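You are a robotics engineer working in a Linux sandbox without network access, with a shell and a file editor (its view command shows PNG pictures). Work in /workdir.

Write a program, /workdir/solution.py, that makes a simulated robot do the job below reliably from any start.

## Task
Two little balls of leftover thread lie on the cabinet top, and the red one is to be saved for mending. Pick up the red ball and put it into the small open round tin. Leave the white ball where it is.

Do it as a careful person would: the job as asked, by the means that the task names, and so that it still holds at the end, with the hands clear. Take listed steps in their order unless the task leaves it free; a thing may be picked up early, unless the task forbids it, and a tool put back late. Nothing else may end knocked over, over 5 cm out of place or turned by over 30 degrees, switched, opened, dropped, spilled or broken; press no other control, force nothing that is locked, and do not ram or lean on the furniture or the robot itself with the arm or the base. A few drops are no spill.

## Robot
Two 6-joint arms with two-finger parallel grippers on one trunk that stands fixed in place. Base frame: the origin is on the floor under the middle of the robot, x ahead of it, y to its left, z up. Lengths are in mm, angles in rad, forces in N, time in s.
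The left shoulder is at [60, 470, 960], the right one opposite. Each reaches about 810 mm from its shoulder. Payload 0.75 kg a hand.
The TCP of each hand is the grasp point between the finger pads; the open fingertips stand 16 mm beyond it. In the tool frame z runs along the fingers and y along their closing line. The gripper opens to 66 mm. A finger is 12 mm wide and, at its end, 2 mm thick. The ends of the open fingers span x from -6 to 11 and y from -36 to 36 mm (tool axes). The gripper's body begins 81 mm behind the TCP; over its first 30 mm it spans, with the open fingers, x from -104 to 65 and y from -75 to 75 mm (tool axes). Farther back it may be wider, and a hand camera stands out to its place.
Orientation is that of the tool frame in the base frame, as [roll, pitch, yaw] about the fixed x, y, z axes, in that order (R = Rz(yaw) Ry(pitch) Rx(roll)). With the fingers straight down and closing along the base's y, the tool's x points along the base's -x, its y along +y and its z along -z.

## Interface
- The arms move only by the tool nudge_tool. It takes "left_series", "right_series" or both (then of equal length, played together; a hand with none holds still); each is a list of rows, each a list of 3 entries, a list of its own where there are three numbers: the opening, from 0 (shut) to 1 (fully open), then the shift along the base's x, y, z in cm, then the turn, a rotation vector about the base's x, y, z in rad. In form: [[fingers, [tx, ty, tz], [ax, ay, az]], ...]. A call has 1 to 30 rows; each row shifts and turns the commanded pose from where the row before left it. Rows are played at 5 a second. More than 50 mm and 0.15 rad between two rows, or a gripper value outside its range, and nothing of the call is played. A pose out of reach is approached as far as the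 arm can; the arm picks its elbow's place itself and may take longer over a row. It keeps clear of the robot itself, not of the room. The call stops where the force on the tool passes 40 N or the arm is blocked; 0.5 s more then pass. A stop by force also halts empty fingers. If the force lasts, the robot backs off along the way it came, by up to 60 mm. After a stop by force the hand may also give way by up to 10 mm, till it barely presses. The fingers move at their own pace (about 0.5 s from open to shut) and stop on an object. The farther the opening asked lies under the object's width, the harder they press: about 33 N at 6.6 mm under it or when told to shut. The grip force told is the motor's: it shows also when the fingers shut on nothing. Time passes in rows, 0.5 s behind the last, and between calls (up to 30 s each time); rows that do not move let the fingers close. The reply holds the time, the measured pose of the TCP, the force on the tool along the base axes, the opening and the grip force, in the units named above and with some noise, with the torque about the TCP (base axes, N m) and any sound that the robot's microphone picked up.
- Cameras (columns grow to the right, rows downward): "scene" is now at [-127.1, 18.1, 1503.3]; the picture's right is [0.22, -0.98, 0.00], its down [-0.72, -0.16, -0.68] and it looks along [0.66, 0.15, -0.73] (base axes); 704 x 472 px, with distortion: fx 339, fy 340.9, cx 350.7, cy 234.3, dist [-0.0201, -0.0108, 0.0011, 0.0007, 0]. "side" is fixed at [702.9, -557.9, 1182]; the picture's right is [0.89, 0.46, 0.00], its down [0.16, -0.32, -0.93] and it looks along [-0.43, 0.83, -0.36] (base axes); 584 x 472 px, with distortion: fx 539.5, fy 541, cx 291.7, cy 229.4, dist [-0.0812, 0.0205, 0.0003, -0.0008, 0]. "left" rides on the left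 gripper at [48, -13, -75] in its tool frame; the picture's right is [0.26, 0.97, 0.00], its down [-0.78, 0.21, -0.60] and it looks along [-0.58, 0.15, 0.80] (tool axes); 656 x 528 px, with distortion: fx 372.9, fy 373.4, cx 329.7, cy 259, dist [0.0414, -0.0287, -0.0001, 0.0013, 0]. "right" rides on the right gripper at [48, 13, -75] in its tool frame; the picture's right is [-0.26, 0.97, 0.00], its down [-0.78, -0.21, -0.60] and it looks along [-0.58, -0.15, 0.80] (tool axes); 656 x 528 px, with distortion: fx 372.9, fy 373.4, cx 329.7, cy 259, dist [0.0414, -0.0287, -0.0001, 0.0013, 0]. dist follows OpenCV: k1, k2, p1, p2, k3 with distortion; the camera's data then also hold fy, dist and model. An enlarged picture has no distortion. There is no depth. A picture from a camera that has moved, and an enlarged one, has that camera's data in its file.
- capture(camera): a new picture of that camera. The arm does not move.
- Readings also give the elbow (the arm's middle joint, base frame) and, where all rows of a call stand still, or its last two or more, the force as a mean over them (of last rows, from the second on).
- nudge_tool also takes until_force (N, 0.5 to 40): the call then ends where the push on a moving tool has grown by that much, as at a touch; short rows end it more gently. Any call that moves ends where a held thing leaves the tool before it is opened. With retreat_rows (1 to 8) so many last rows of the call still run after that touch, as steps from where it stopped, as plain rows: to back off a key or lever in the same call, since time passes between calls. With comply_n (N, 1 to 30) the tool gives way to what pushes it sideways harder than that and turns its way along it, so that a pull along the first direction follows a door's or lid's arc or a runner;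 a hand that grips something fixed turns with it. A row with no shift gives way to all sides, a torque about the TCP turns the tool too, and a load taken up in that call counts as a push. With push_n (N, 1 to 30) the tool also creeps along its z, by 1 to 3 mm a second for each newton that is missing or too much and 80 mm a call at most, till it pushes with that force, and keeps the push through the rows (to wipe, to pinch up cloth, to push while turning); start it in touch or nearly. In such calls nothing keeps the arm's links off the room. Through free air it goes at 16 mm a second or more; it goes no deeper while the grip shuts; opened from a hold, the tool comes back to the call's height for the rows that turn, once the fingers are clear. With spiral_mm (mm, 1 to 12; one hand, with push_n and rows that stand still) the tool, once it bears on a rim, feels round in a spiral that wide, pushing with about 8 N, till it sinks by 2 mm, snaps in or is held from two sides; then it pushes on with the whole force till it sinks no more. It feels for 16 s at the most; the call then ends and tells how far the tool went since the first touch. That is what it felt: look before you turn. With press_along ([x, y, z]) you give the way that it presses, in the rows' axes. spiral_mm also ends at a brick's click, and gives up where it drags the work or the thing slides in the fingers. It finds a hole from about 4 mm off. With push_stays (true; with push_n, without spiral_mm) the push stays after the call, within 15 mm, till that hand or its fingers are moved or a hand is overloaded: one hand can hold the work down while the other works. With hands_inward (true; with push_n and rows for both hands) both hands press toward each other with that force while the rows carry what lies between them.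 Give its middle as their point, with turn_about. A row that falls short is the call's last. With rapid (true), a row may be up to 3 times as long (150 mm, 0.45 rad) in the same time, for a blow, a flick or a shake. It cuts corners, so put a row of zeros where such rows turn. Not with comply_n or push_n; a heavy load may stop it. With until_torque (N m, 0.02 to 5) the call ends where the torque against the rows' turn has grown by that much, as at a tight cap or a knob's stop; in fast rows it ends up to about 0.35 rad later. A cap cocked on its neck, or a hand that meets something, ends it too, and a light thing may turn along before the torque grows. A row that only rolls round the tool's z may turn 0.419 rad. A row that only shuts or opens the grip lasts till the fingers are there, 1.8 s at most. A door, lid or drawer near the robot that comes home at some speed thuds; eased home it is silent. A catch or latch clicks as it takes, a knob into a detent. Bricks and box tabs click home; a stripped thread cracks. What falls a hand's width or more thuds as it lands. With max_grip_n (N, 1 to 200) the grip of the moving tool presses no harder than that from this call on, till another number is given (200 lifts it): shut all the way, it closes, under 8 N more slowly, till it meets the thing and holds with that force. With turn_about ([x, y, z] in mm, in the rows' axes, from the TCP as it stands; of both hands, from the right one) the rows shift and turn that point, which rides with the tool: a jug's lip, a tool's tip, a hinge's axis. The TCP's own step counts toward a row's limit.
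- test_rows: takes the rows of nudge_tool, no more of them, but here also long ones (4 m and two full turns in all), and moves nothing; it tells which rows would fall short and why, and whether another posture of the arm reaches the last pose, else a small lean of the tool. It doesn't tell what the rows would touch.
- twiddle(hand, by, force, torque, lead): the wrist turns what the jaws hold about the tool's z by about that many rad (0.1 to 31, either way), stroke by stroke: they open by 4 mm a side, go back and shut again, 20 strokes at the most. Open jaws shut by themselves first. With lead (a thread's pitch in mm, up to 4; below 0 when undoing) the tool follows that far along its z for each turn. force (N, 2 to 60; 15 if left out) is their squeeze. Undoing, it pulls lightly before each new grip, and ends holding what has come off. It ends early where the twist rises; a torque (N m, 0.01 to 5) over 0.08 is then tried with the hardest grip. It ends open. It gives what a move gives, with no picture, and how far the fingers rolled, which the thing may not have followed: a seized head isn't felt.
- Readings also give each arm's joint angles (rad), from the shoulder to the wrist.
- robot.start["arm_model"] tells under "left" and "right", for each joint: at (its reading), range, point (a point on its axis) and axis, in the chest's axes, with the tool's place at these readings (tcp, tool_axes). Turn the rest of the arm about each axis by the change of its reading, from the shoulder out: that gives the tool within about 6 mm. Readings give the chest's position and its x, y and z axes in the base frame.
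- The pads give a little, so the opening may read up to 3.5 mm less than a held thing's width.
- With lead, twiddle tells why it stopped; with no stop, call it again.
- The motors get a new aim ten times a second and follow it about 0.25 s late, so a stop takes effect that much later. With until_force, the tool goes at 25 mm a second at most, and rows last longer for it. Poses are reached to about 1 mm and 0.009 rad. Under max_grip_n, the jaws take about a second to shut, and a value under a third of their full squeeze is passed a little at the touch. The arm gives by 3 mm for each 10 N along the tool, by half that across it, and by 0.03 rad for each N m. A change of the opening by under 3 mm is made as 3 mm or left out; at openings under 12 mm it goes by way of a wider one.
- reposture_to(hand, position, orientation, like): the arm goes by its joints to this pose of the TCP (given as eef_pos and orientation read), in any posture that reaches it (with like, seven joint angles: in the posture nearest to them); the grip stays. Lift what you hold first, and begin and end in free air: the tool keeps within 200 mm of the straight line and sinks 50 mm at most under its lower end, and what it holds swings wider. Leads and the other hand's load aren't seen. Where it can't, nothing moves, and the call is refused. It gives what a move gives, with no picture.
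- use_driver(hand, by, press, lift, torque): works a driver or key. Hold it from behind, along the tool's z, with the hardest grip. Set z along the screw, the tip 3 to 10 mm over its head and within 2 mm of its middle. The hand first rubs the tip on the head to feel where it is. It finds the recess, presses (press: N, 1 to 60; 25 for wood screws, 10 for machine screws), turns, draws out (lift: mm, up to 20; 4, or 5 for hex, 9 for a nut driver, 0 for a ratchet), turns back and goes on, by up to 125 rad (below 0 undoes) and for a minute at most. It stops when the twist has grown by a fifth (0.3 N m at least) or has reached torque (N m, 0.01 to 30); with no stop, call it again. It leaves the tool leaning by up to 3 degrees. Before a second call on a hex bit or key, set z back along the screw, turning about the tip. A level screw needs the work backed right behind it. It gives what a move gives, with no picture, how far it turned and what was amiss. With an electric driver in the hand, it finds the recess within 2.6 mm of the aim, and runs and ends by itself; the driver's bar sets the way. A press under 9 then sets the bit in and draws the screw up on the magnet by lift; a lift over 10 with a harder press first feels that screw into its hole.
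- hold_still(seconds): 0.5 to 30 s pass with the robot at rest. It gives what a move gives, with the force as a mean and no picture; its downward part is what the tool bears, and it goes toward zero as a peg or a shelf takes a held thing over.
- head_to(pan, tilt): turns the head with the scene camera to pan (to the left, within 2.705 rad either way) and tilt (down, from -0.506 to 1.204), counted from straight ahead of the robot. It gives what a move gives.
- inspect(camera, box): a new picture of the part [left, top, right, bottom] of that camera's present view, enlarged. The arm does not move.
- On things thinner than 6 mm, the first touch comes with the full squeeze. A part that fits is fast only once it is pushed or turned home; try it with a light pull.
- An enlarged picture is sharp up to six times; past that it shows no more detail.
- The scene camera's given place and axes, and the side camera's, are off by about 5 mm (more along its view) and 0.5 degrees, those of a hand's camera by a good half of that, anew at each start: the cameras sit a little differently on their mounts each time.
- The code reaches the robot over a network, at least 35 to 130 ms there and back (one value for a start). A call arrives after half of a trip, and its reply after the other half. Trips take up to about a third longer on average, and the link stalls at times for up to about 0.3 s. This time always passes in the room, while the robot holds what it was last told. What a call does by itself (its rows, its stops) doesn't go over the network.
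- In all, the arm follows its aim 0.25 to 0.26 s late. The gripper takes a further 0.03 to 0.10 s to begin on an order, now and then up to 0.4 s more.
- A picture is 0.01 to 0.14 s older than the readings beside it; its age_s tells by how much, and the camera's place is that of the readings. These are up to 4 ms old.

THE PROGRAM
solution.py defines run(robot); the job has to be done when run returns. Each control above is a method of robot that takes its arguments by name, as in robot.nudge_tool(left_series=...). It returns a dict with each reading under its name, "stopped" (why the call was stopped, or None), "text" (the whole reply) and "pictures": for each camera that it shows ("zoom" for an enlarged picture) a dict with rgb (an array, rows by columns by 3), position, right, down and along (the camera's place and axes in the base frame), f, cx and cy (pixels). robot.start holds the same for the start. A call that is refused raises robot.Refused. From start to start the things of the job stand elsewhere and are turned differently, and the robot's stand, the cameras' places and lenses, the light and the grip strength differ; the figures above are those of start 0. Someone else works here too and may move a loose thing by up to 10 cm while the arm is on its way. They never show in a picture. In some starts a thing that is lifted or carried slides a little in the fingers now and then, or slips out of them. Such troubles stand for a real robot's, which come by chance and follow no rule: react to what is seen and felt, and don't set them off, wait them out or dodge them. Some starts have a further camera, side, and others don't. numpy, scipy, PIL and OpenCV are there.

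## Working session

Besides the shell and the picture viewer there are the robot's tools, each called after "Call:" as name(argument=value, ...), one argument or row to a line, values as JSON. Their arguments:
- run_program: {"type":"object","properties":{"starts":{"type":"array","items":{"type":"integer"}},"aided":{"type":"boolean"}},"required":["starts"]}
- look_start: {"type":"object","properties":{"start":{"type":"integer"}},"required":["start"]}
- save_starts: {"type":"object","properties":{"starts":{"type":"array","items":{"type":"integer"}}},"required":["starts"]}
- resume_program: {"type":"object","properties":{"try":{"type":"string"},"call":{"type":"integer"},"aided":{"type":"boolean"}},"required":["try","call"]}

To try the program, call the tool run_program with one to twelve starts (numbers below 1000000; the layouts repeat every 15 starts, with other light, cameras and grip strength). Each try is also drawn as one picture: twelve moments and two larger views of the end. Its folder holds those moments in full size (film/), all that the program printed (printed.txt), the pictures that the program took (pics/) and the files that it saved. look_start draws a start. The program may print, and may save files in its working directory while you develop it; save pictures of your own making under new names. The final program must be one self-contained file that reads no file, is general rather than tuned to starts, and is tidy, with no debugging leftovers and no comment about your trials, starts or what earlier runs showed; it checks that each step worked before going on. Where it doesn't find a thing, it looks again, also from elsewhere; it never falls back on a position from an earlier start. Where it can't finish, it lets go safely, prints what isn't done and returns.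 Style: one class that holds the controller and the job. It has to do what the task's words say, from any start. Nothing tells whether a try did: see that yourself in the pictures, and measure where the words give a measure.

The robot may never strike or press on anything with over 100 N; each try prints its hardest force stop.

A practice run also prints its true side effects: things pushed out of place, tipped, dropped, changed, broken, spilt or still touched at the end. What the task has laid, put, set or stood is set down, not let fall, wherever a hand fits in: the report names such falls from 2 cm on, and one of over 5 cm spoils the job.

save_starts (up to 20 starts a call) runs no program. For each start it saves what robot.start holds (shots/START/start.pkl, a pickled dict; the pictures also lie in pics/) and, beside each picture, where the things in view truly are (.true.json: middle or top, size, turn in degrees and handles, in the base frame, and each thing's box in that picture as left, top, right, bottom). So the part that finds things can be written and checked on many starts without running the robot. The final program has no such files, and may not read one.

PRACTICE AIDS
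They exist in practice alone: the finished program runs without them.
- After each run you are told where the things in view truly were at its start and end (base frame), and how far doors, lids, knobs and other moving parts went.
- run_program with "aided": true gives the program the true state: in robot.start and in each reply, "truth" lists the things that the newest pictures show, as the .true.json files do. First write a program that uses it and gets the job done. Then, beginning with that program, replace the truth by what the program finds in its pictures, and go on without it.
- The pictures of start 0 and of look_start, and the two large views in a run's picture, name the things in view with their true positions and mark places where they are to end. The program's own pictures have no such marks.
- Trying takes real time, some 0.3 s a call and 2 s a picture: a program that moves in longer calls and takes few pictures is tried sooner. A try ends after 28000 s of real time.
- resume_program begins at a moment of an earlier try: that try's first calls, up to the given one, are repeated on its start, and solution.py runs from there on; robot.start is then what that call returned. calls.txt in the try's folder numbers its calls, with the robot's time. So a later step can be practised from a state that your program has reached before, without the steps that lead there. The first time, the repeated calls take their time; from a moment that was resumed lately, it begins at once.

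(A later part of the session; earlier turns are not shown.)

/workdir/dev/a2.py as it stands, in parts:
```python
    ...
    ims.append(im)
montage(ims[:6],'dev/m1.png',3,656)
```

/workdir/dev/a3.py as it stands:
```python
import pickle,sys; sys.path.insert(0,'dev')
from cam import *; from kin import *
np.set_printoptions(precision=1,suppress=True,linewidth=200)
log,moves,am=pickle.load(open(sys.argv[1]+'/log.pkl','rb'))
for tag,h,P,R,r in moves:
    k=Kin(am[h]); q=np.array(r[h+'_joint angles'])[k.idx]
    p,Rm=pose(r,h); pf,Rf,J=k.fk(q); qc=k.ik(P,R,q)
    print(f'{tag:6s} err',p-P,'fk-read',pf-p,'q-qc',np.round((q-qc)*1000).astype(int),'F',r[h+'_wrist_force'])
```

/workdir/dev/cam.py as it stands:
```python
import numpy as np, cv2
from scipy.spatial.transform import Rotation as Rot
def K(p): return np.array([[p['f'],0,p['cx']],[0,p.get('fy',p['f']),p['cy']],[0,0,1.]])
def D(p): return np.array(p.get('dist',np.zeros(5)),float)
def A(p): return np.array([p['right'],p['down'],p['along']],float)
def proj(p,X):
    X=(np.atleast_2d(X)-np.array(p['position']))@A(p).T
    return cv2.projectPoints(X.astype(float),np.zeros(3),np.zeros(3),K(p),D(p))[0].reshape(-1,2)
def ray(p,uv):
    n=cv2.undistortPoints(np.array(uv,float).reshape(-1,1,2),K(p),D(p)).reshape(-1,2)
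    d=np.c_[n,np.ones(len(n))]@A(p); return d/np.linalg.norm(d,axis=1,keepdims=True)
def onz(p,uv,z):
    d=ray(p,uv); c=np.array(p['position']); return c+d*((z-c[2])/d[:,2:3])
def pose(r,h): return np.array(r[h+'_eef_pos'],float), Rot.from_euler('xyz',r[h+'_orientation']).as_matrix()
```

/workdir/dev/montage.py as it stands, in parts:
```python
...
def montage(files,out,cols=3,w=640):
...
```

```bash
cd /workdir; for d in $(ls -d runs/* | tail -2); do echo $d; python3 dev/a3.py $d; done
```

```text
runs/004_start0
go     err [-8.8  3.9 -1.3] fk-read [-0.3 -0.5 -0.3] q-qc [ -1 -26  52  14 -14  -4] F [-17.0, 10.1, 0.9]
tail   err [-7.7  3.4 -1.6] fk-read [-0.2  0.1 -0.1] q-qc [ -3 -24  49  16 -15  -8] F [-17.7, 10.4, 0.5]
tail   err [-7.6  3.4 -1.6] fk-read [-0.3  0.1 -0.1] q-qc [ -3 -24  49  16 -15  -8] F [-17.6, 10.6, -0.8]
tail   err [-7.6  3.4 -1.6] fk-read [-0.3  0.1 -0.1] q-qc [ -3 -24  49  16 -15  -8] F [-17.1, 9.7, 0.8]
up60   err [ -5.5   2.5 -22. ] fk-read [ 0.2  0.5 -0.9] q-qc [ -5  20  37  16 -16  -8] F [-2.2, 0.8, -8.8]
tail   err [ -5.1   2.5 -20.8] fk-read [ 0.2  0.2 -0.3] q-qc [ -5  20  31  16 -11  -8] F [-2.8, 1.4, -8.7]
tail   err [ -5.1   2.5 -20.8] fk-read [ 0.2  0.2 -0.3] q-qc [ -5  20  31  16 -11  -8] F [-3.4, 1.5, -7.6]
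tail   err [ -5.1   2.5 -20.8] fk-read [ 0.2  0.2 -0.3] q-qc [ -5  20  31  16 -11  -8] F [-3.3, 1.8, -8.3]
dn7.5  err [ -3.4   1.4 -13. ] fk-read [ 0.2  0.3 -0.3] q-qc [-5 16 12 16  1 -8] F [12.2, -8.3, 0.1]
dn7.5  err [ -2.6   1.4 -10.1] fk-read [-0.  -0.1 -0.2] q-qc [-5 12 10 16  0 -8] F [16.6, -10.1, 2.2]
dn7.5  err [-2.2  1.1 -6.9] fk-read [-0.2  0.1 -0.4] q-qc [-5  8  9 16  1 -8] F [14.1, -8.5, 3.5]
dn7.5  err [-1.9  0.9 -4. ] fk-read [-0.3  0.2 -0.3] q-qc [-5  2  9 16  0 -8] F [12.0, -7.5, 3.5]
dn7.5  err [-1.4  0.7 -0.4] fk-read [-0.3  0.1 -0.3] q-qc [-5 -4  8 16  0 -8] F [7.7, -4.3, 4.5]
dn7.5  err [-0.8  0.5  3.9] fk-read [-0.2 -0.1 -0.3] q-qc [ -5 -10   6  16   0  -8] F [4.6, -2.4, 6.7]
dn7.5  err [-1.   0.4  5.3] fk-read [-0.2  0.2 -0.1] q-qc [ -5 -15  10  16  -2  -8] F [4.3, -2.6, 5.2]
dn7.5  err [-1.9  1.1  3.8] fk-read [ 0.1 -0.1 -0.4] q-qc [ -5 -15  17  16  -7  -8] F [4.0, -2.5, 5.9]
up5    err [-2.4  1.4 -1.4] fk-read [-0.5  0.3 -1. ] q-qc [ -5 -10  27  16 -16  -8] F [-9.6, 6.2, 0.3]
up5    err [-3.5  2.1 -3.8] fk-read [ 0.2 -0.2 -0.4] q-qc [ -5  -6  23  16 -10  -8] F [-16.8, 10.4, -3.1]
up5    err [-3.9  2.2 -6.6] fk-read [-0.   0.1  0.3] q-qc [ -5  -3  25  16 -10  -8] F [-14.6, 8.5, -3.7]
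up5    err [-3.5  2.1 -7.8] fk-read [ 0.4 -0.4  0.6] q-qc [-5  1 20 16 -9 -8] F [-12.2, 6.6, -4.4]
up5    err [ -4.2   2.4 -11.2] fk-read [ 0.2 -0.1  0.2] q-qc [ -5   5  25  16 -11  -8] F [-11.4, 6.2, -5.6]
up5    err [ -3.6   1.8 -11.9] fk-read [ 0.   0.2 -0. ] q-qc [-5  9 21 16 -9 -8] F [-11.0, 6.8, -5.5]
up5    err [ -4.3   2.5 -16.2] fk-read [-0.1 -0.   0.2] q-qc [ -5  13  28  16 -13  -8] F [-8.8, 5.6, -6.6]
up5    err [ -4.2   2.6 -17.4] fk-read [-0.3 -0.1 -0.2] q-qc [ -5  16  27  16 -11  -8] F [-7.2, 4.2, -6.8]
dn40   err [ 0.7 -0.5  7.2] fk-read [ 0.  -0.1 -0.1] q-qc [ -5  -7 -10  16  12  -8] F [4.4, -1.9, 5.6]
t+20   err [-1.2 -2.3  0.8] fk-read [-0.1 -0.  -0.2] q-qc [ 0  2 -6 15  8 -3] F [-16.1, 8.3, -0.3]
t-3    err [0.6 0.4 0.3] fk-read [0.2 0.7 0.3] q-qc [ -8   3  -7  17   8 -12] F [3.4, -1.5, 4.1]
t-3    err [1.3 1.2 0.3] fk-read [-0.2  0.5 -0.2] q-qc [-10   3  -6  18   6 -13] F [8.5, -4.2, 4.4]
t-3    err [ 0.3  1.2 -1.4] fk-read [-0.   0.   0.5] q-qc [ -8   3  -3  20   6 -14] F [9.4, -5.2, 3.6]
t-3    err [-1.3  1.4 -4.3] fk-read [-0.  -0.1 -0.4] q-qc [ -7   5   5  20   0 -13] F [10.9, -6.1, 3.3]
t-3    err [-1.5  1.4 -4.9] fk-read [-0.2  0.2 -0.5] q-qc [ -8   6   7  21   0 -12] F [11.2, -6.6, 2.1]
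t-3    err [-1.4  2.1 -5.1] fk-read [-0.3  0.2 -0.9] q-qc [ -8   6   9  20  -1 -11] F [12.1, -6.3, 2.5]
t-22   err [-2.8  1.2 -6.6] fk-read [ 0.2  0.5 -0.3] q-qc [ -6   4  15  18  -6 -10] F [11.6, -6.2, 2.2]
t+20   err [-5.6 -0.7 -9. ] fk-read [-0.  -0.1 -0.6] q-qc [  2   6  21  14 -10  -2] F [13.1, -8.3, 1.7]
u+20   err [-5.2  0.8 -1. ] fk-read [ 0.2 -0.1  0.5] q-qc [ -1 -20  38  14 -18  -4] F [-21.3, 12.9, -0.8]
u-3    err [-2.4 -0.4 -2.1] fk-read [ 0.1 -0.5  0.5] q-qc [-1 -3 11 14 -5 -4] F [8.6, -7.1, 4.5]
u-3    err [-3.7  0.1 -9.4] fk-read [-0.3  0.  -0.1] q-qc [-1 10 12 14 -2 -4] F [16.0, -10.3, 1.1]
u-3    err [ -4.7   0.8 -17.1] fk-read [ 0.4 -0.5  0.8] q-qc [-1 23 10 14 -4 -4] F [20.6, -13.1, -1.4]
u-3    err [ -4.6   1.  -20.1] fk-read [-0.3 -0.3  0.2] q-qc [-1 30  8 14 -2 -6] F [21.6, -14.4, -2.2]
u-3    err [ -4.3   0.8 -19.8] fk-read [ 0.2  0.8 -0.5] q-qc [-3 33  5 14 -1 -6] F [21.4, -14.6, -2.1]
u-3    err [ -3.9   1.2 -18.7] fk-read [ 0.1  0.2 -0.1] q-qc [-3 31  4 14  0 -6] F [21.2, -14.8, -1.9]
u-22   err [ -4.    2.4 -18.3] fk-read [ 0.4 -0.3  0.9] q-qc [ -5  27   9  16  -4 -11] F [18.7, -12.8, -2.0]
u+20   err [-2.6  3.2 -1.5] fk-read [ 0.1  0.2 -0.1] q-qc [ -8 -12  28  16 -14 -11] F [-18.1, 10.5, -2.6]
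spin   err [-2.7  2.  -0.2] fk-read [0.  0.4 0.6] q-qc [ -8  -5   6  22  11 -14] F [-19.3, 12.0, -1.1]
spin   err [-1.7  2.3 -3.1] fk-read [ 0.2 -0.1 -0.2] q-qc [ -3  -3  17   3 -10  -6] F [-9.6, 5.8, -1.2]
spin   err [-2.8  1.  -3. ] fk-read [-0.4 -0.5 -0.3] q-qc [-3 -3 17 16 -7 -6] F [-13.7, 8.3, -1.0]
lean   err [ -3.7   1.3 -16.9] fk-read [ 0.  -0.   0.2] q-qc [ -5  29  -1  28   8 -25] F [17.0, -11.8, -3.2]
lean   err [-1.3  2.4  0. ] fk-read [-0.1 -0.4  0.3] q-qc [ -6 -19  36  12 -22 -13] F [-22.1, 14.4, -1.6]
lean   err [ -2.6   2.4 -17.8] fk-read [-0.1 -0.4  0.1] q-qc [-6 34 -5 17  9 -8] F [19.7, -13.3, -2.8]
runs/004_start4
go     err [-3.4 -4.7  1.6] fk-read [-0.3  0.1 -0.1] q-qc [ -4 -16  20  10   4   1] F [-11.8, -12.1, 1.5]
tail   err [-2.5 -2.5  1.2] fk-read [-0.4  0.3 -0.2] q-qc [ -4 -12  16  16  -3  -8] F [-5.3, -6.4, 2.0]
tail   err [-2.5 -2.5  1.2] fk-read [-0.4  0.3 -0.2] q-qc [ -4 -12  16  16  -3  -8] F [-5.0, -6.8, 3.0]
tail   err [-2.5 -2.5  1.2] fk-read [-0.4  0.3 -0.2] q-qc [ -4 -12  16  16  -3  -8] F [-5.1, -7.2, 2.5]
up60   err [ -2.5  -2.2 -21.5] fk-read [-0.5  0.2  0. ] q-qc [ -4  31  19  16 -13  -9] F [1.2, 1.1, -8.3]
tail   err [ -2.6  -2.3 -21. ] fk-read [-0.3  0.5  0.1] q-qc [ -4  31  17  16 -11  -9] F [-0.4, 0.2, -9.1]
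tail   err [ -2.6  -2.3 -21. ] fk-read [-0.3  0.5  0.1] q-qc [ -4  31  17  16 -11  -9] F [0.1, 0.5, -8.8]
tail   err [ -2.6  -2.3 -21. ] fk-read [-0.3  0.5  0.1] q-qc [ -4  31  17  16 -11  -9] F [0.9, 1.0, -8.6]
dn7.5  err [ -1.5  -0.8 -13.4] fk-read [-0.5  0.  -0.3] q-qc [-4 24  4 16  0 -9] F [12.4, 13.9, -0.3]
dn7.5  err [-1.  -0.8 -9.6] fk-read [-0.5  0.6  0.3] q-qc [-4 17  1 16  1 -9] F [10.5, 13.4, 1.3]
dn7.5  err [-1.3 -0.9 -6.8] fk-read [-0.1  0.7  0.4] q-qc [-4 10  5 16 -3 -9] F [8.4, 11.3, 1.6]
dn7.5  err [-1.1 -0.8 -2.6] fk-read [-0.3  0.6 -0. ] q-qc [-4  2  5 16 -3 -9] F [6.6, 7.4, 3.7]
dn7.5  err [-1.2 -1.   0.7] fk-read [-0.6  0.3 -0.2] q-qc [-4 -7  9 16 -3 -9] F [4.1, 5.5, 4.4]
dn7.5  err [-0.7 -0.6  5.6] fk-read [ 0.2 -0.1 -0.2] q-qc [ -6 -16   9  17  -3 -13] F [1.7, 2.1, 5.6]
dn7.5  err [-0.9 -0.8  6.5] fk-read [ 0.1 -0.2 -0.3] q-qc [ -6 -18  10  17  -2 -13] F [2.0, 2.4, 6.1]
dn7.5  err [-0.1 -0.4  6.7] fk-read [-0.1  0.  -0.1] q-qc [ -6 -17   6  17  -1 -13] F [1.5, 3.1, 6.5]
up5    err [-1.  -1.   1.3] fk-read [ 0.1 -0.2 -0.4] q-qc [ -6 -10  15  17 -12 -13] F [-2.9, -3.1, 1.0]
up5    err [-3.  -3.2 -4.1] fk-read [-0.1 -0.4 -0.7] q-qc [ -6  -4  22  17  -9 -13] F [-8.1, -10.5, -4.2]
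up5    err [-2.6 -2.9 -6.7] fk-read [ 0.2  0.1 -0. ] q-qc [ -6   2  19  17 -10 -13] F [-7.9, -8.7, -4.1]
up5    err [ -3.5  -3.8 -10.5] fk-read [ 0.  -0.2 -0.3] q-qc [ -6   8  21  17  -8 -13] F [-4.8, -5.5, -5.1]
up5    err [ -3.4  -3.8 -13.7] fk-read [-0.1 -0.2 -0.2] q-qc [ -6  14  22  17 -11 -13] F [-4.6, -4.2, -8.0]
up5    err [ -4.   -4.4 -17. ] fk-read [-0.1 -0.2 -0.3] q-qc [ -6  20  23  17 -10 -13] F [-2.0, -1.4, -8.7]
up5    err [ -3.3  -3.4 -18.4] fk-read [ 0.2 -0.1  0.1] q-qc [ -6  25  18  17 -10 -13] F [-0.8, -1.1, -8.5]
up5    err [ -3.6  -3.9 -20.5] fk-read [ 0.1  0.  -0.1] q-qc [ -6  28  20  17 -10 -13] F [0.9, 1.1, -9.4]
dn40   err [-0.2 -0.1  5.3] fk-read [ 0.1 -0.2 -0.1] q-qc [ -6 -14   6  17  -3 -13] F [1.0, 2.6, 6.3]
t+20   err [ 1.2 -1.8  3.7] fk-read [-0.3  0.  -0.3] q-qc [-10 -13  12  20  -9 -22] F [-1.6, -3.9, 4.1]
t-3    err [-0.9  0.   3.6] fk-read [-0.1 -0.1 -0.2] q-qc [ -5 -13  11  19  -9 -13] F [1.2, 2.6, 5.0]
t-3    err [-0.3 -0.6  3.8] fk-read [-0.2  0.2 -0.4] q-qc [ -5 -12  11  17  -9 -13] F [-0.2, 0.1, 5.5]
t-3    err [-0.8  0.2  3.8] fk-read [-0.3  0.  -0.4] q-qc [ -3 -12  10  15  -8  -9] F [-1.2, -0.9, 4.0]
t-3    err [-1.3  0.3  3.6] fk-read [ 0.4 -0.2 -0.2] q-qc [ -4 -12  10  16  -8  -9] F [-4.8, -5.3, 1.8]
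t-3    err [-1.   0.3  3.7] fk-read [-0.5  0.4 -0.3] q-qc [ -2 -12  10  16  -8 -11] F [-4.1, -2.3, 3.6]
t-3    err [-0.6  0.   3.8] fk-read [ 0.1 -0.2 -0.4] q-qc [ -5 -12   9  17  -8 -13] F [-1.5, 1.3, 2.5]
t-22   err [-1.7  0.4  3.2] fk-read [-0.2  0.3  0.5] q-qc [ -1 -13  11  16  -7 -10] F [-7.6, -8.8, 0.5]
t+20   err [ 0.4 -1.1  3.1] fk-read [ 0.1 -0.6 -0.8] q-qc [-10 -10   9  21  -6 -18] F [-6.2, -5.8, 1.5]
u+20   err [-1.7 -3.2  0.8] fk-read [-0.2  0.2  0.1] q-qc [ -8 -16  25  21 -14 -16] F [-11.6, -14.5, 0.4]
u-3    err [-0.3 -1.5 -0.4] fk-read [ 0.5 -0.1  0.1] q-qc [ -8  -2   3  17   1 -15] F [5.9, 5.3, 3.8]
u-3    err [-0.5 -1.4 -4.6] fk-read [ 0.5 -0.3  0.1] q-qc [ -8   8   0  17   3 -15] F [9.4, 8.1, 1.4]
u-3    err [-0.5 -1.3 -8.6] fk-read [ 0.5 -0.6 -0.1] q-qc [ -8  18  -3  17   4 -15] F [10.7, 10.5, 0.7]
u-3    err [ -0.9  -2.  -13.6] fk-read [ 0.5 -0.2  0.2] q-qc [ -8  28  -4  17   4 -15] F [12.8, 13.9, -1.6]
u-3    err [ -2.   -3.2 -16.9] fk-read [ 0.2 -0.5  0.1] q-qc [ -8  31   2  17   4 -15] F [14.6, 15.9, -2.8]
u-3    err [ -2.1  -3.2 -16.8] fk-read [-0.2  0.4 -0. ] q-qc [ -6  31   3  17  -1 -15] F [14.5, 15.8, -4.8]
u-22   err [ -1.6  -2.3 -13.9] fk-read [ 0.6 -0.5  0.2] q-qc [ -8  29  -2  17   5 -15] F [11.9, 15.5, -2.3]
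u+20   err [-2.6 -3.6  1.9] fk-read [-0.2  0.2 -0.4] q-qc [ -6 -17  23  17  -8 -15] F [-12.0, -12.6, -1.1]
spin   err [-0.6 -2.3  1.8] fk-read [-0.1 -0.1 -0.3] q-qc [ -3 -12  15   1  -8  -9] F [-3.3, -3.3, 3.9]
spin   err [-2.2 -1.5  0.9] fk-read [ 0.2 -0.6  0.3] q-qc [ -8  -5   3  24  13 -17] F [-9.8, -8.8, 0.5]
spin   err [-0.4 -1.2  0.6] fk-read [-0.  -0.2 -0.1] q-qc [ -6  -5   6  14  -1 -15] F [5.5, 4.3, 3.5]
lean   err [ -1.9  -1.9 -15. ] fk-read [ 0.  -0.2  0.4] q-qc [ -6  32  -9  26  18 -22] F [12.0, 13.2, -4.6]
lean   err [-3.  -2.3  1.9] fk-read [ 0.5 -0.1 -0.3] q-qc [ -6 -21  31  17 -19 -13] F [-12.9, -14.0, -1.1]
lean   err [ -3.2  -3.3 -15.8] fk-read [0.7 0.  0.2] q-qc [ -6  30  -1  16   9 -15] F [14.7, 16.4, -4.9]
```

```bash
cd /workdir; cat > dev/a4.py <<'E'
import pickle,sys; sys.path.insert(0,'dev')
from cam import *; from kin import *
try:
    import matplotlib; matplotlib.use('Agg'); import matplotlib.pyplot as plt
except Exception as e: plt=None; print('no mpl')
np.set_printoptions(precision=2,suppress=True,linewidth=200)
img=np.full((2*320,6*320,3),255,np.uint8)
for n,d in enumerate(sys.argv[1:]):
    log,moves,am=pickle.load(open(d+'/log.pkl','rb'))
    E=[];T=[];Q=[]
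    for tag,h,P,R,r in moves:
        k=Kin(am[h]); q=np.array(r[h+'_joint angles'])[k.idx]
        pf,Rf,J=k.fk(q); qc=k.ik(P,R,q)
        w=np.r_[np.array(r[h+'_wrist_force'])/1000,r[h+'_torque']]
        E.append((q-qc)*1000); T.append(J.T@w); Q.append(q)
    E=np.array(E);T=np.array(T);Q=np.array(Q); dQ=np.vstack([np.zeros(6),np.diff(Q,axis=0)])
    for j in range(6):
        a,b=np.polyfit(E[:,j],T[:,j],1)
        up=dQ[:,j]>.003; dn=dQ[:,j]<-.003
        print(d,j,'kp',round(a*1000,1),'e0',round(-b/a,1),'res',np.std(T[:,j]-a*E[:,j]-b).round(3),'tau up',T[up,j].mean().round(2),T[up,j].std().round(2),'dn',T[dn,j].mean().round(2),T[dn,j].std().round(2),'e up',E[up,j].mean().round(1),E[up,j].std().round(1),'dn',E[dn,j].mean().round(1),E[dn,j].std().round(1))
        s=np.abs(T[:,j]).max()*1.1
        cv2.putText(img,f'J{j+1} max {s:.2f}',(j*320+5,n*320+15),0,.5,(0,0,0),1)
        cv2.line(img,(j*320,n*320+160),(j*320+310,n*320+160),(200,200,200)); cv2.line(img,(j*320+160,n*320),(j*320+160,n*320+310),(200,200,200))
        for e,t,u,dd in zip(E[:,j],T[:,j],up,dn):
            cv2.circle(img,(int(j*320+160+e*3),int(n*320+160-t/s*150)),3,(0,0,255) if u else (255,0,0) if dd else (0,160,0),-1)
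cv2.imwrite('dev/m1.png',img)
E
python3 dev/a4.py runs/004_start0 runs/004_start4
```

```text
no mpl
runs/004_start0 0 kp 64.3 e0 -6.3 res 0.297 tau up -0.32 0.29 dn 0.33 0.25 e up -7.0 2.0 dn -1.8 3.7
runs/004_start0 1 kp -1.3 e0 198.2 res 2.609 tau up 0.23 2.69 dn -0.73 0.38 e up -10.1 7.4 dn 30.5 2.2
runs/004_start0 2 kp 216.0 e0 17.0 res 3.325 tau up -4.23 2.04 dn 5.12 1.09 e up 8.0 7.1 dn 28.3 9.7
runs/004_start0 3 kp 1.1 e0 37.5 res 0.076 tau up 0.02 0.05 dn -0.09 0.09 e up 18.7 4.9 dn 11.0 6.5
runs/004_start0 4 kp -210.1 e0 -5.3 res 2.47 tau up 2.73 1.33 dn -2.63 1.65 e up -11.2 7.1 dn -0.8 5.4
runs/004_start0 5 kp 0.2 e0 90.0 res 0.025 tau up -0.02 0.03 dn -0.01 0.04 e up -11.1 2.5 dn -10.0 7.2
runs/004_start4 0 kp 55.8 e0 -6.2 res 0.395 tau up 0.02 0.48 dn 0.4 0.44 e up -7.4 3.4 dn -4.0 2.0
runs/004_start4 1 kp 68.3 e0 1.1 res 1.903 tau up -0.79 1.92 dn 0.93 1.42 e up -13.1 5.6 dn 30.6 1.0
runs/004_start4 2 kp 360.6 e0 11.5 res 1.696 tau up -4.01 1.13 dn 2.99 2.22 e up 2.6 5.0 dn 18.5 7.4
runs/004_start4 3 kp 4.7 e0 18.3 res 0.122 tau up -0.06 0.15 dn -0.01 0.12 e up 20.5 4.7 dn 15.0 6.5
runs/004_start4 4 kp -150.5 e0 -5.3 res 1.736 tau up 1.38 1.51 dn -1.87 1.59 e up -8.3 7.5 dn 0.8 5.5
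runs/004_start4 5 kp -2.0 e0 -15.7 res 0.029 tau up -0.02 0.04 dn -0.01 0.02 e up -15.5 4.5 dn -13.0 4.2
```

View /workdir/dev/m1.png

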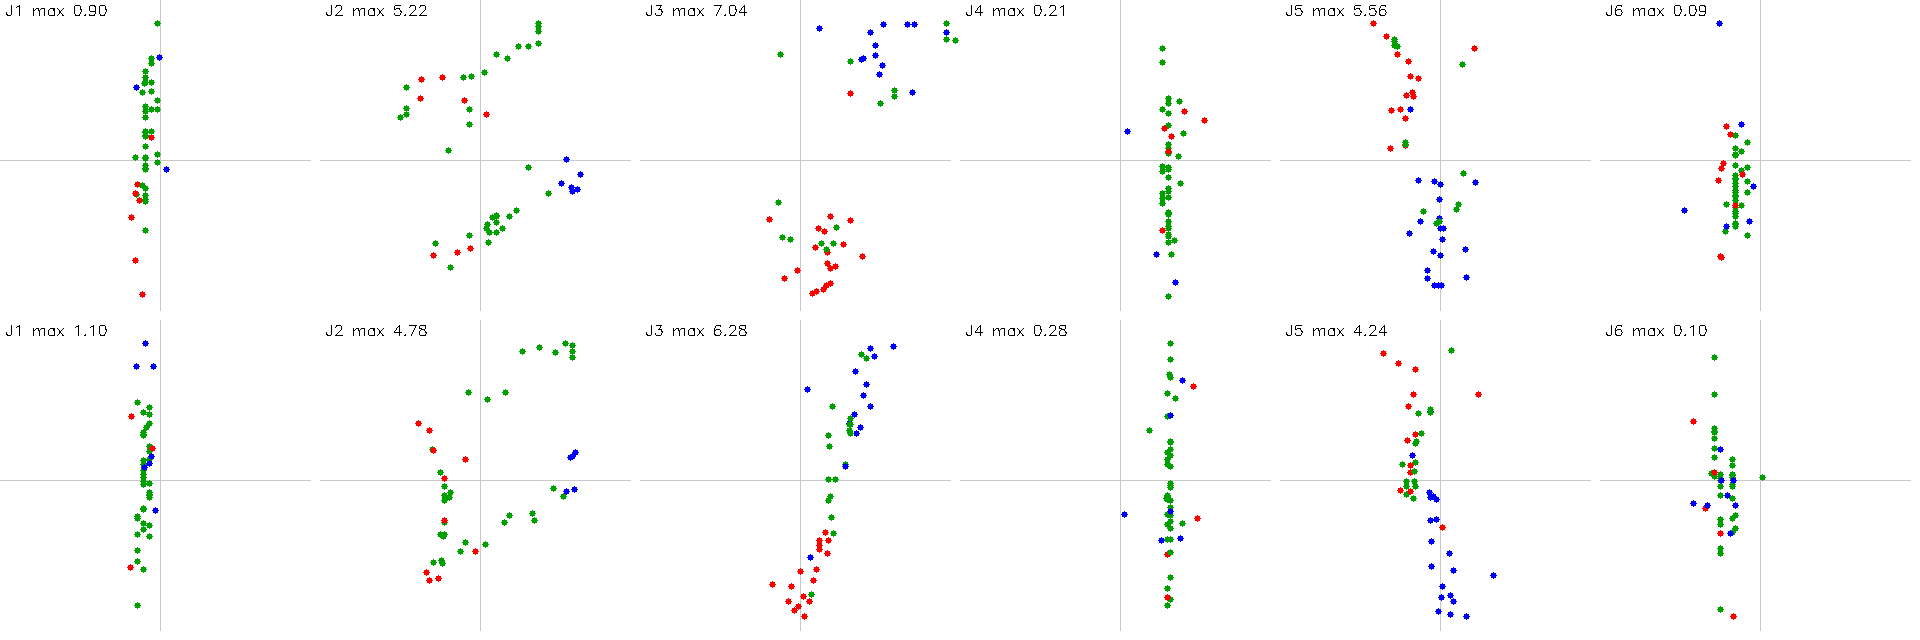

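Call:
save_starts(
  starts=[15,16,17,18,19,20,21,22,23,24,25,26,27,28,29,30,31,32,33,34],
)

```text
shots/15: start.pkl, pics/000_scene.true.json, pics/000_right.true.json, pics/000_left.true.json, pics/000_side.true.json
shots/16: start.pkl, pics/000_scene.true.json, pics/000_right.true.json, pics/000_left.true.json, pics/000_side.true.json
shots/17: start.pkl, pics/000_scene.true.json, pics/000_right.true.json, pics/000_left.true.json, pics/000_side.true.json
shots/18: start.pkl, pics/000_scene.true.json, pics/000_right.true.json, pics/000_left.true.json, pics/000_side.true.json
shots/19: start.pkl, pics/000_scene.true.json, pics/000_right.true.json, pics/000_left.true.json, pics/000_side.true.json
shots/20: start.pkl, pics/000_scene.true.json, pics/000_right.true.json, pics/000_left.true.json, pics/000_side.true.json
shots/21: start.pkl, pics/000_scene.true.json, pics/000_right.true.json, pics/000_left.true.json, pics/000_side.true.json
shots/22: start.pkl, pics/000_scene.true.json, pics/000_right.true.json, pics/000_left.true.json, pics/000_side.true.json
shots/23: start.pkl, pics/000_scene.true.json, pics/000_right.true.json, pics/000_left.true.json, pics/000_side.true.json
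shots/24: start.pkl, pics/000_scene.true.json, pics/000_right.true.json, pics/000_left.true.json, pics/000_side.true.json
shots/25: start.pkl, pics/000_scene.true.json, pics/000_right.true.json, pics/000_left.true.json, pics/000_side.true.json
shots/26: start.pkl, pics/000_scene.true.json, pics/000_right.true.json, pics/000_left.true.json, pics/000_side.true.json
shots/27: start.pkl, pics/000_scene.true.json, pics/000_right.true.json, pics/000_left.true.json, pics/000_side.true.json
shots/28: start.pkl, pics/000_scene.true.json, pics/000_right.true.json, pics/000_left.true.json, pics/000_side.true.json
shots/29: start.pkl, pics/000_scene.true.json, pics/000_right.true.json, pics/000_left.true.json, pics/000_side.true.json
shots/30: start.pkl, pics/000_scene.true.json, pics/000_right.true.json, pics/000_left.true.json, pics/000_side.true.json
shots/31: start.pkl, pics/000_scene.true.json, pics/000_right.true.json, pics/000_left.true.json, pics/000_side.true.json
shots/32: start.pkl, pics/000_scene.true.json, pics/000_right.true.json, pics/000_left.true.json, pics/000_side.true.json
shots/33: start.pkl, pics/000_scene.true.json, pics/000_right.true.json, pics/000_left.true.json, pics/000_side.true.json
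shots/34: start.pkl, pics/000_scene.true.json, pics/000_right.true.json, pics/000_left.true.json, pics/000_side.true.json
```

```bash
cd /workdir; cat > dev/a5.py <<'E'
import pickle,sys; sys.path.insert(0,'dev')
from cam import *; from montage import montage
np.set_printoptions(precision=2,suppress=True,linewidth=200)
# fingers rectified onto their inner faces (y = -+33), tool x right, z down
ims=[]
for s in (1,2,3,5):
    d=pickle.load(open(f'shots/{s}/start.pkl','rb'))
    for h in('left','right'):
        p=d['pictures'][h]; P,R=pose(d,h)
        for y in(-33,33):
            X,Z=np.meshgrid(np.arange(-35,30,.2),np.arange(-40,26,.2))
            pts=np.stack([X,X*0+y,Z],-1).reshape(-1,3)@R.T+P
            uv=proj(p,pts).reshape(X.shape+(2,)).astype(np.float32)
            im=cv2.remap(p['rgb'],uv,None,cv2.INTER_LINEAR)[...,::-1]; im=(255*(im/255.)**.55).astype(np.uint8).copy()
            for x in range(-30,30,10):
                for z in range(-34,26,10): cv2.circle(im,(int((x+35)*5),int((z+40)*5)),2,(0,0,255) if x==0 or z==16 else (0,255,255),-1)
            ims.append(im)
montage(ims,'dev/m1.png',4,325)
for s in range(0,35,3):
    d=pickle.load(open(f'shots/{s}/start.pkl','rb'))
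    for h in('left',):
        p=d['pictures'][h]; P,R=pose(d,h)
        print(s,h,p['rgb'].shape,p['f'],p['cx'],p['cy'],p['model'],p['dist'],R.T@(p['position']-P),R.T@p['along'],'| scene',d['pictures']['scene']['rgb'].shape,d['pictures']['scene']['f'],d['pictures']['scene']['model'],list(d['pictures']))
E
python3 dev/a5.py
```

```text
0 left (528, 656, 3) 372.9 329.7 259.0 radial [ 0.04 -0.03 -0.    0.    0.  ] [ 48.29 -12.52 -73.37] [-0.58  0.15  0.8 ] | scene (472, 704, 3) 339.0 radial ['scene', 'right', 'left', 'side']
3 left (528, 656, 3) 372.9 329.7 259.0 radial [ 0.04 -0.03 -0.    0.    0.  ] [ 48.26 -12.49 -73.53] [-0.58  0.15  0.8 ] | scene (472, 704, 3) 306.3 radial ['scene', 'right', 'left', 'side']
6 left (528, 656, 3) 372.9 329.7 259.0 radial [ 0.04 -0.03 -0.    0.    0.  ] [ 48.45 -12.7  -73.4 ] [-0.58  0.15  0.8 ] | scene (472, 704, 3) 354.4 radial ['scene', 'right', 'left', 'side']
9 left (528, 656, 3) 372.9 329.7 259.0 radial [ 0.04 -0.03 -0.    0.    0.  ] [ 48.16 -12.85 -73.56] [-0.58  0.15  0.8 ] | scene (472, 704, 3) 328.4 radial ['scene', 'right', 'left', 'side']
12 left (528, 656, 3) 372.9 329.7 259.0 radial [ 0.04 -0.03 -0.    0.    0.  ] [ 48.54 -12.54 -73.58] [-0.58  0.15  0.8 ] | scene (472, 704, 3) 381.7 radial ['scene', 'right', 'left', 'side']
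15 left (528, 656, 3) 372.9 329.7 259.0 radial [ 0.04 -0.03 -0.    0.    0.  ] [ 48.33 -12.79 -73.63] [-0.58  0.15  0.8 ] | scene (472, 704, 3) 350.6 radial ['scene', 'right', 'left', 'side']
18 left (528, 656, 3) 372.9 329.7 259.0 radial [ 0.04 -0.03 -0.    0.    0.  ] [ 48.72 -12.46 -73.52] [-0.58  0.15  0.8 ] | scene (472, 704, 3) 303.9 radial ['scene', 'right', 'left', 'side']
21 left (528, 656, 3) 372.9 329.7 259.0 radial [ 0.04 -0.03 -0.    0.    0.  ] [ 48.23 -12.6  -73.38] [-0.58  0.15  0.8 ] | scene (472, 704, 3) 333.6 radial ['scene', 'right', 'left', 'side']
24 left (528, 656, 3) 372.9 329.7 259.0 radial [ 0.04 -0.03 -0.    0.    0.  ] [ 48.64 -12.51 -73.46] [-0.58  0.15  0.8 ] | scene (472, 704, 3) 307.3 radial ['scene', 'right', 'left', 'side']
27 left (528, 656, 3) 372.9 329.7 259.0 radial [ 0.04 -0.03 -0.    0.    0.  ] [ 48.34 -12.92 -73.67] [-0.58  0.15  0.8 ] | scene (472, 704, 3) 351.0 radial ['scene', 'right', 'left', 'side']
30 left (528, 656, 3) 372.9 329.7 259.0 radial [ 0.04 -0.03 -0.    0.    0.  ] [ 48.02 -12.8  -73.66] [-0.58  0.15  0.8 ] | scene (472, 704, 3) 307.0 radial ['scene', 'right', 'left', 'side']
33 left (528, 656, 3) 372.9 329.7 259.0 radial [ 0.04 -0.03 -0.    0.    0.  ] [ 48.24 -12.63 -73.32] [-0.58  0.15  0.8 ] | scene (472, 704, 3) 320.3 radial ['scene', 'right', 'left', 'side']
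```

View /workdir/dev/m1.png

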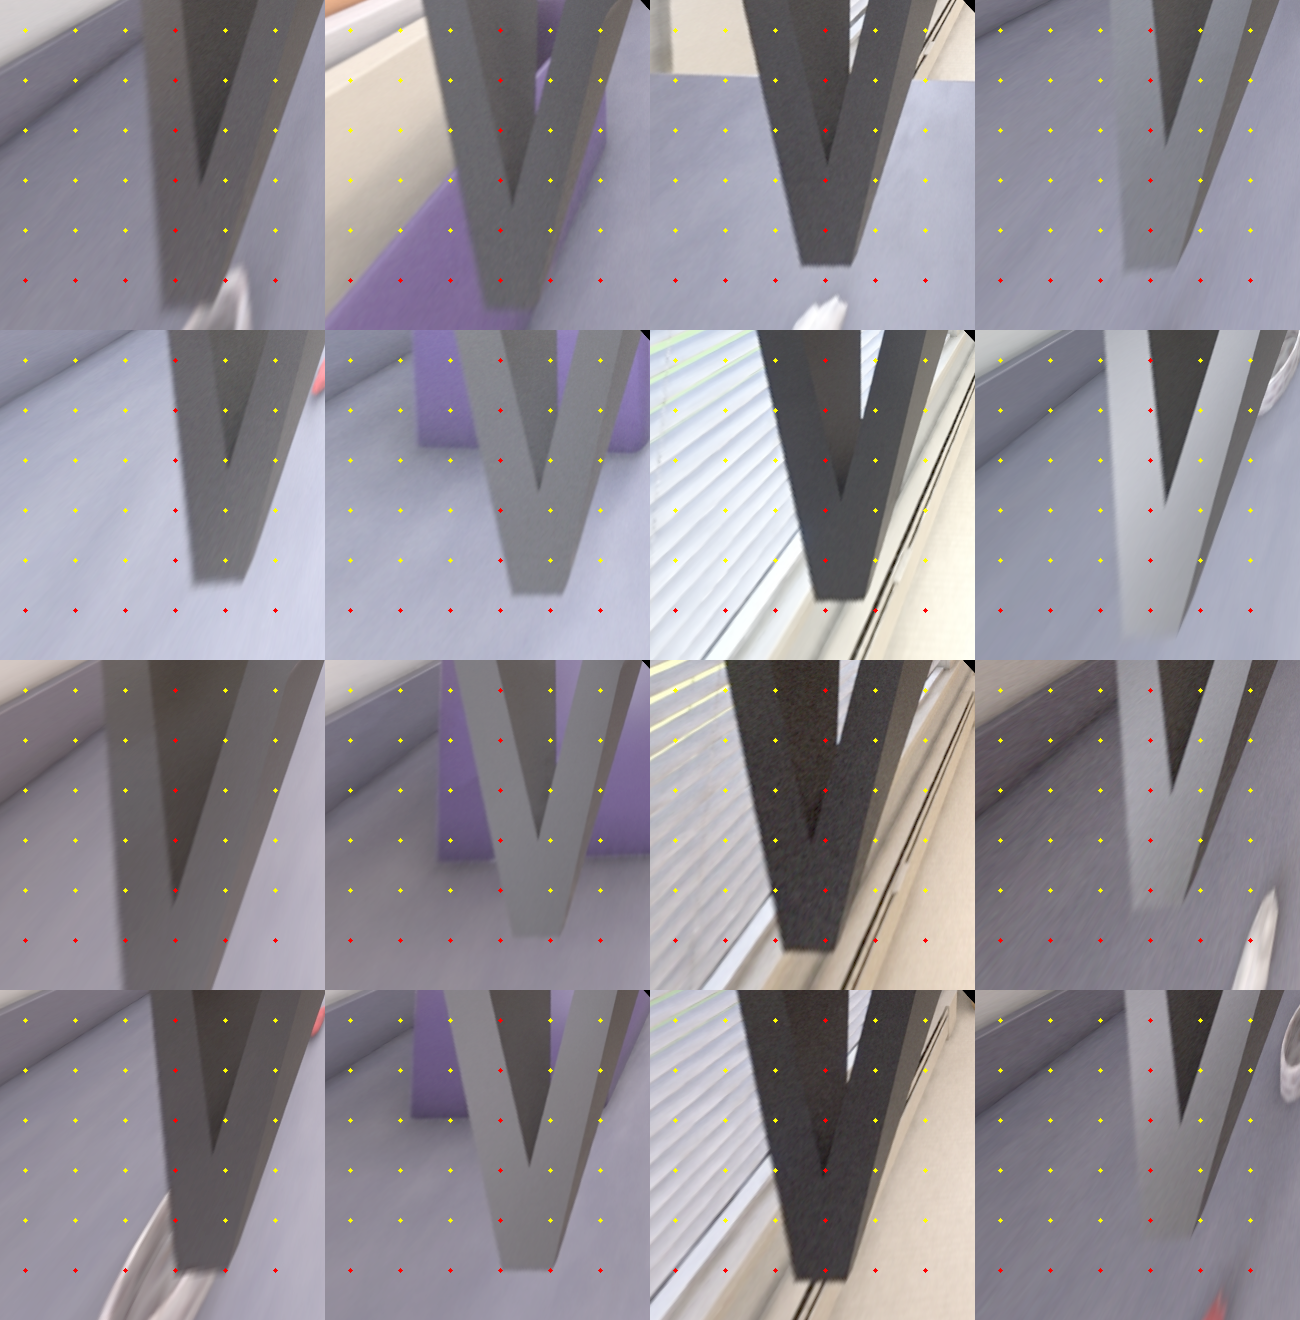

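```bash
cd /workdir; cat > dev/fing.py <<'E'
import pickle,sys; sys.path.insert(0,'dev')
from cam import *; from montage import montage
from scipy.optimize import least_squares
from scipy.ndimage import map_coordinates
import scipy.sparse as sp
np.set_printoptions(precision=2,suppress=True,linewidth=200)
V=[]
for s in range(35):
    d=pickle.load(open(f'shots/{s}/start.pkl','rb'))
    for h in('left','right'):
        p=d['pictures'][h]; P,R=pose(d,h)
        im=cv2.undistort(p['rgb'],K(p),D(p)).astype(np.float32)
        V.append(dict(s=s,h=h,im=im,L=np.log(im+12),K=K(p),A=A(p)@R,c=R.T@(p['position']-P)))
def pr(v,X):
    x=(X@v['A'].T-v['A']@v['c'])@v['K'].T; return x[...,:2]/x[...,2:]
# name: endpoints
M=np.array([[0,0,16],[10.3,0,16],[-15.6,3.8,-14],[10.3,1.5,16],[15.5,14.7,-14],[15.5,3.8,-14],[2.5,2.3,-2],[-7,5,-24],[7.5,5,-24]],float)
ED=[(0,1),(0,2),(3,4),(1,5),(6,7),(6,8)]
f=np.linspace(.12,.88,10)[:,None]
def pts(M,t):
    P=[];T=[]
    for sg in(-1,1):
        m=M*[1,sg,1]+[0,33*sg,0]
        for a,b in ED: P.append(m[a]+f*(m[b]-m[a])); T.append(np.tile(m[b]-m[a],(len(f),1)))
    return np.vstack(P)-t,np.vstack(T)
def normals(v,P,T):
    u=pr(v,P); n=pr(v,P+T*.01)-u; n/=np.linalg.norm(n,axis=1,keepdims=True); return u,n[:,::-1]*[1,-1]
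def samp(L,u): 
    sh=u.shape[:-1]; return cv2.remap(L,u.reshape(-1,u.shape[-2],2).astype(np.float32),None,cv2.INTER_LINEAR,borderMode=cv2.BORDER_REPLICATE).reshape(sh+(3,))
g=np.arange(-9,9.1,1.); G=np.stack(np.meshgrid(g,g,g),-1).reshape(-1,3)
for v in V:
    P,T=pts(M,0); u,n=normals(v,P,T); L=cv2.GaussianBlur(v['L'],(0,0),2.5)
    U=pr(v,P[None]-G[:,None]); sc=np.sqrt(np.linalg.norm(samp(L,U+3*n)-samp(L,U-3*n),axis=-1)).mean(1)
    v['t']=G[sc.argmax()].copy(); v['L1']=cv2.GaussianBlur(v['L'],(0,0),1.)
M0=M.copy()
for it,rad in enumerate((9,7,5,4,3,3)):
    for v in V:
        P,T=pts(M,v['t']); u,n=normals(v,P,T); o=np.arange(-rad,rad+.1,.25)
        U=u[:,None]+o[None,:,None]*n[:,None]; Li=v['im']; Li=cv2.GaussianBlur(Li,(0,0),1.)
        gr=np.linalg.norm(samp(Li,U+n[:,None])-samp(Li,U-n[:,None]),axis=-1); k=gr.argmax(1)
        v['obs']=u+o[k][:,None]*n; v['n']=n; v['w']=np.minimum(gr.max(1)/10,1)*((k>0)&(k<len(o)-1))
    def res(x):
        m=x[:27].reshape(9,3); ts=x[27:].reshape(-1,3); r=[]
        for v,t in zip(V,ts): r.append(((pr(v,pts(m,t)[0])-v['obs'])*v['n']).sum(1)*v['w'])
        w=np.full((9,3),.05); w[[0,1,3],2]=30; w[[2,4,5,7,8],2]=30
        return np.r_[np.concatenate(r),((m-M0)*w).ravel(),ts.ravel()/3]
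    n=len(V); N=120; S=sp.lil_matrix((n*N+27+3*n,27+3*n)); S[:n*N+27,:27]=1
    for i in range(n): S[i*N:(i+1)*N,27+3*i:30+3*i]=1; S[n*N+27+3*i:n*N+30+3*i,27+3*i:30+3*i]=1
    o=least_squares(res,np.r_[M.ravel(),np.concatenate([v['t'] for v in V])],jac_sparsity=S,loss='soft_l1',f_scale=1.,max_nfev=15)
    M=o.x[:27].reshape(9,3); ts=o.x[27:].reshape(-1,3)
    for v,t in zip(V,ts): v['t']=t
    print(it,'med res',np.median(np.abs(o.fun[:n*N])).round(2),'mean t',ts.mean(0),'sd',ts.std(0),'max',np.abs(ts).max(0))
print(M); print('left mean',ts[0::2].mean(0),'right',ts[1::2].mean(0))
pickle.dump({(v['s'],v['h']):v['t'] for v in V},open('dev/camt.pkl','wb'))
ims=[]
for v in V[:12]:
    im=(255*(v['im']/255)**.6).astype(np.uint8)[...,::-1].copy()
    for u in pr(v,pts(M,v['t'])[0]): cv2.circle(im,(int(round(u[0])),int(round(u[1]))),1,(0,0,255),-1)
    ims.append(im[110:380,60:620])
montage(ims,'dev/m1.png',3,560)
E
time python3 dev/fing.py
```

```text
0 med res 0.32 mean t [ 1.47 -0.28  0.04] sd [2.96 1.98 3.24] max [ 7.14  6.4  10.16]
1 med res 0.34 mean t [ 0.12 -0.27  0.05] sd [2.95 1.98 3.23] max [ 6.49  6.38 10.07]
2 med res 0.3 mean t [-0.03 -0.28  0.09] sd [2.96 1.98 3.24] max [ 6.66  6.4  10.11]
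3 med res 0.27 mean t [-0.04 -0.28  0.1 ] sd [2.96 1.98 3.24] max [ 6.68  6.41 10.14]
4 med res 0.27 mean t [-0.06 -0.28  0.1 ] sd [2.96 1.98 3.24] max [ 6.7   6.4  10.17]
5 med res 0.26 mean t [-0.07 -0.28  0.1 ] sd [2.96 1.98 3.24] max [ 6.71  6.39 10.17]
[[ -1.87  -0.32  15.97]
 [  8.51  -0.18  16.03]
 [-12.49   2.58 -14.  ]
 [  7.85   1.9   16.  ]
 [ 13.93  14.7  -14.  ]
 [ 17.88  -1.92 -14.  ]
 [  1.57   1.69  -1.22]
 [ -6.36   3.8  -24.  ]
 [  5.76   4.2  -24.  ]]
left mean [-1.41 -0.04 -0.29] right [ 1.28 -0.53  0.5 ]
real	0m25.778s
user	0m24.359s
sys	0m1.349s
```

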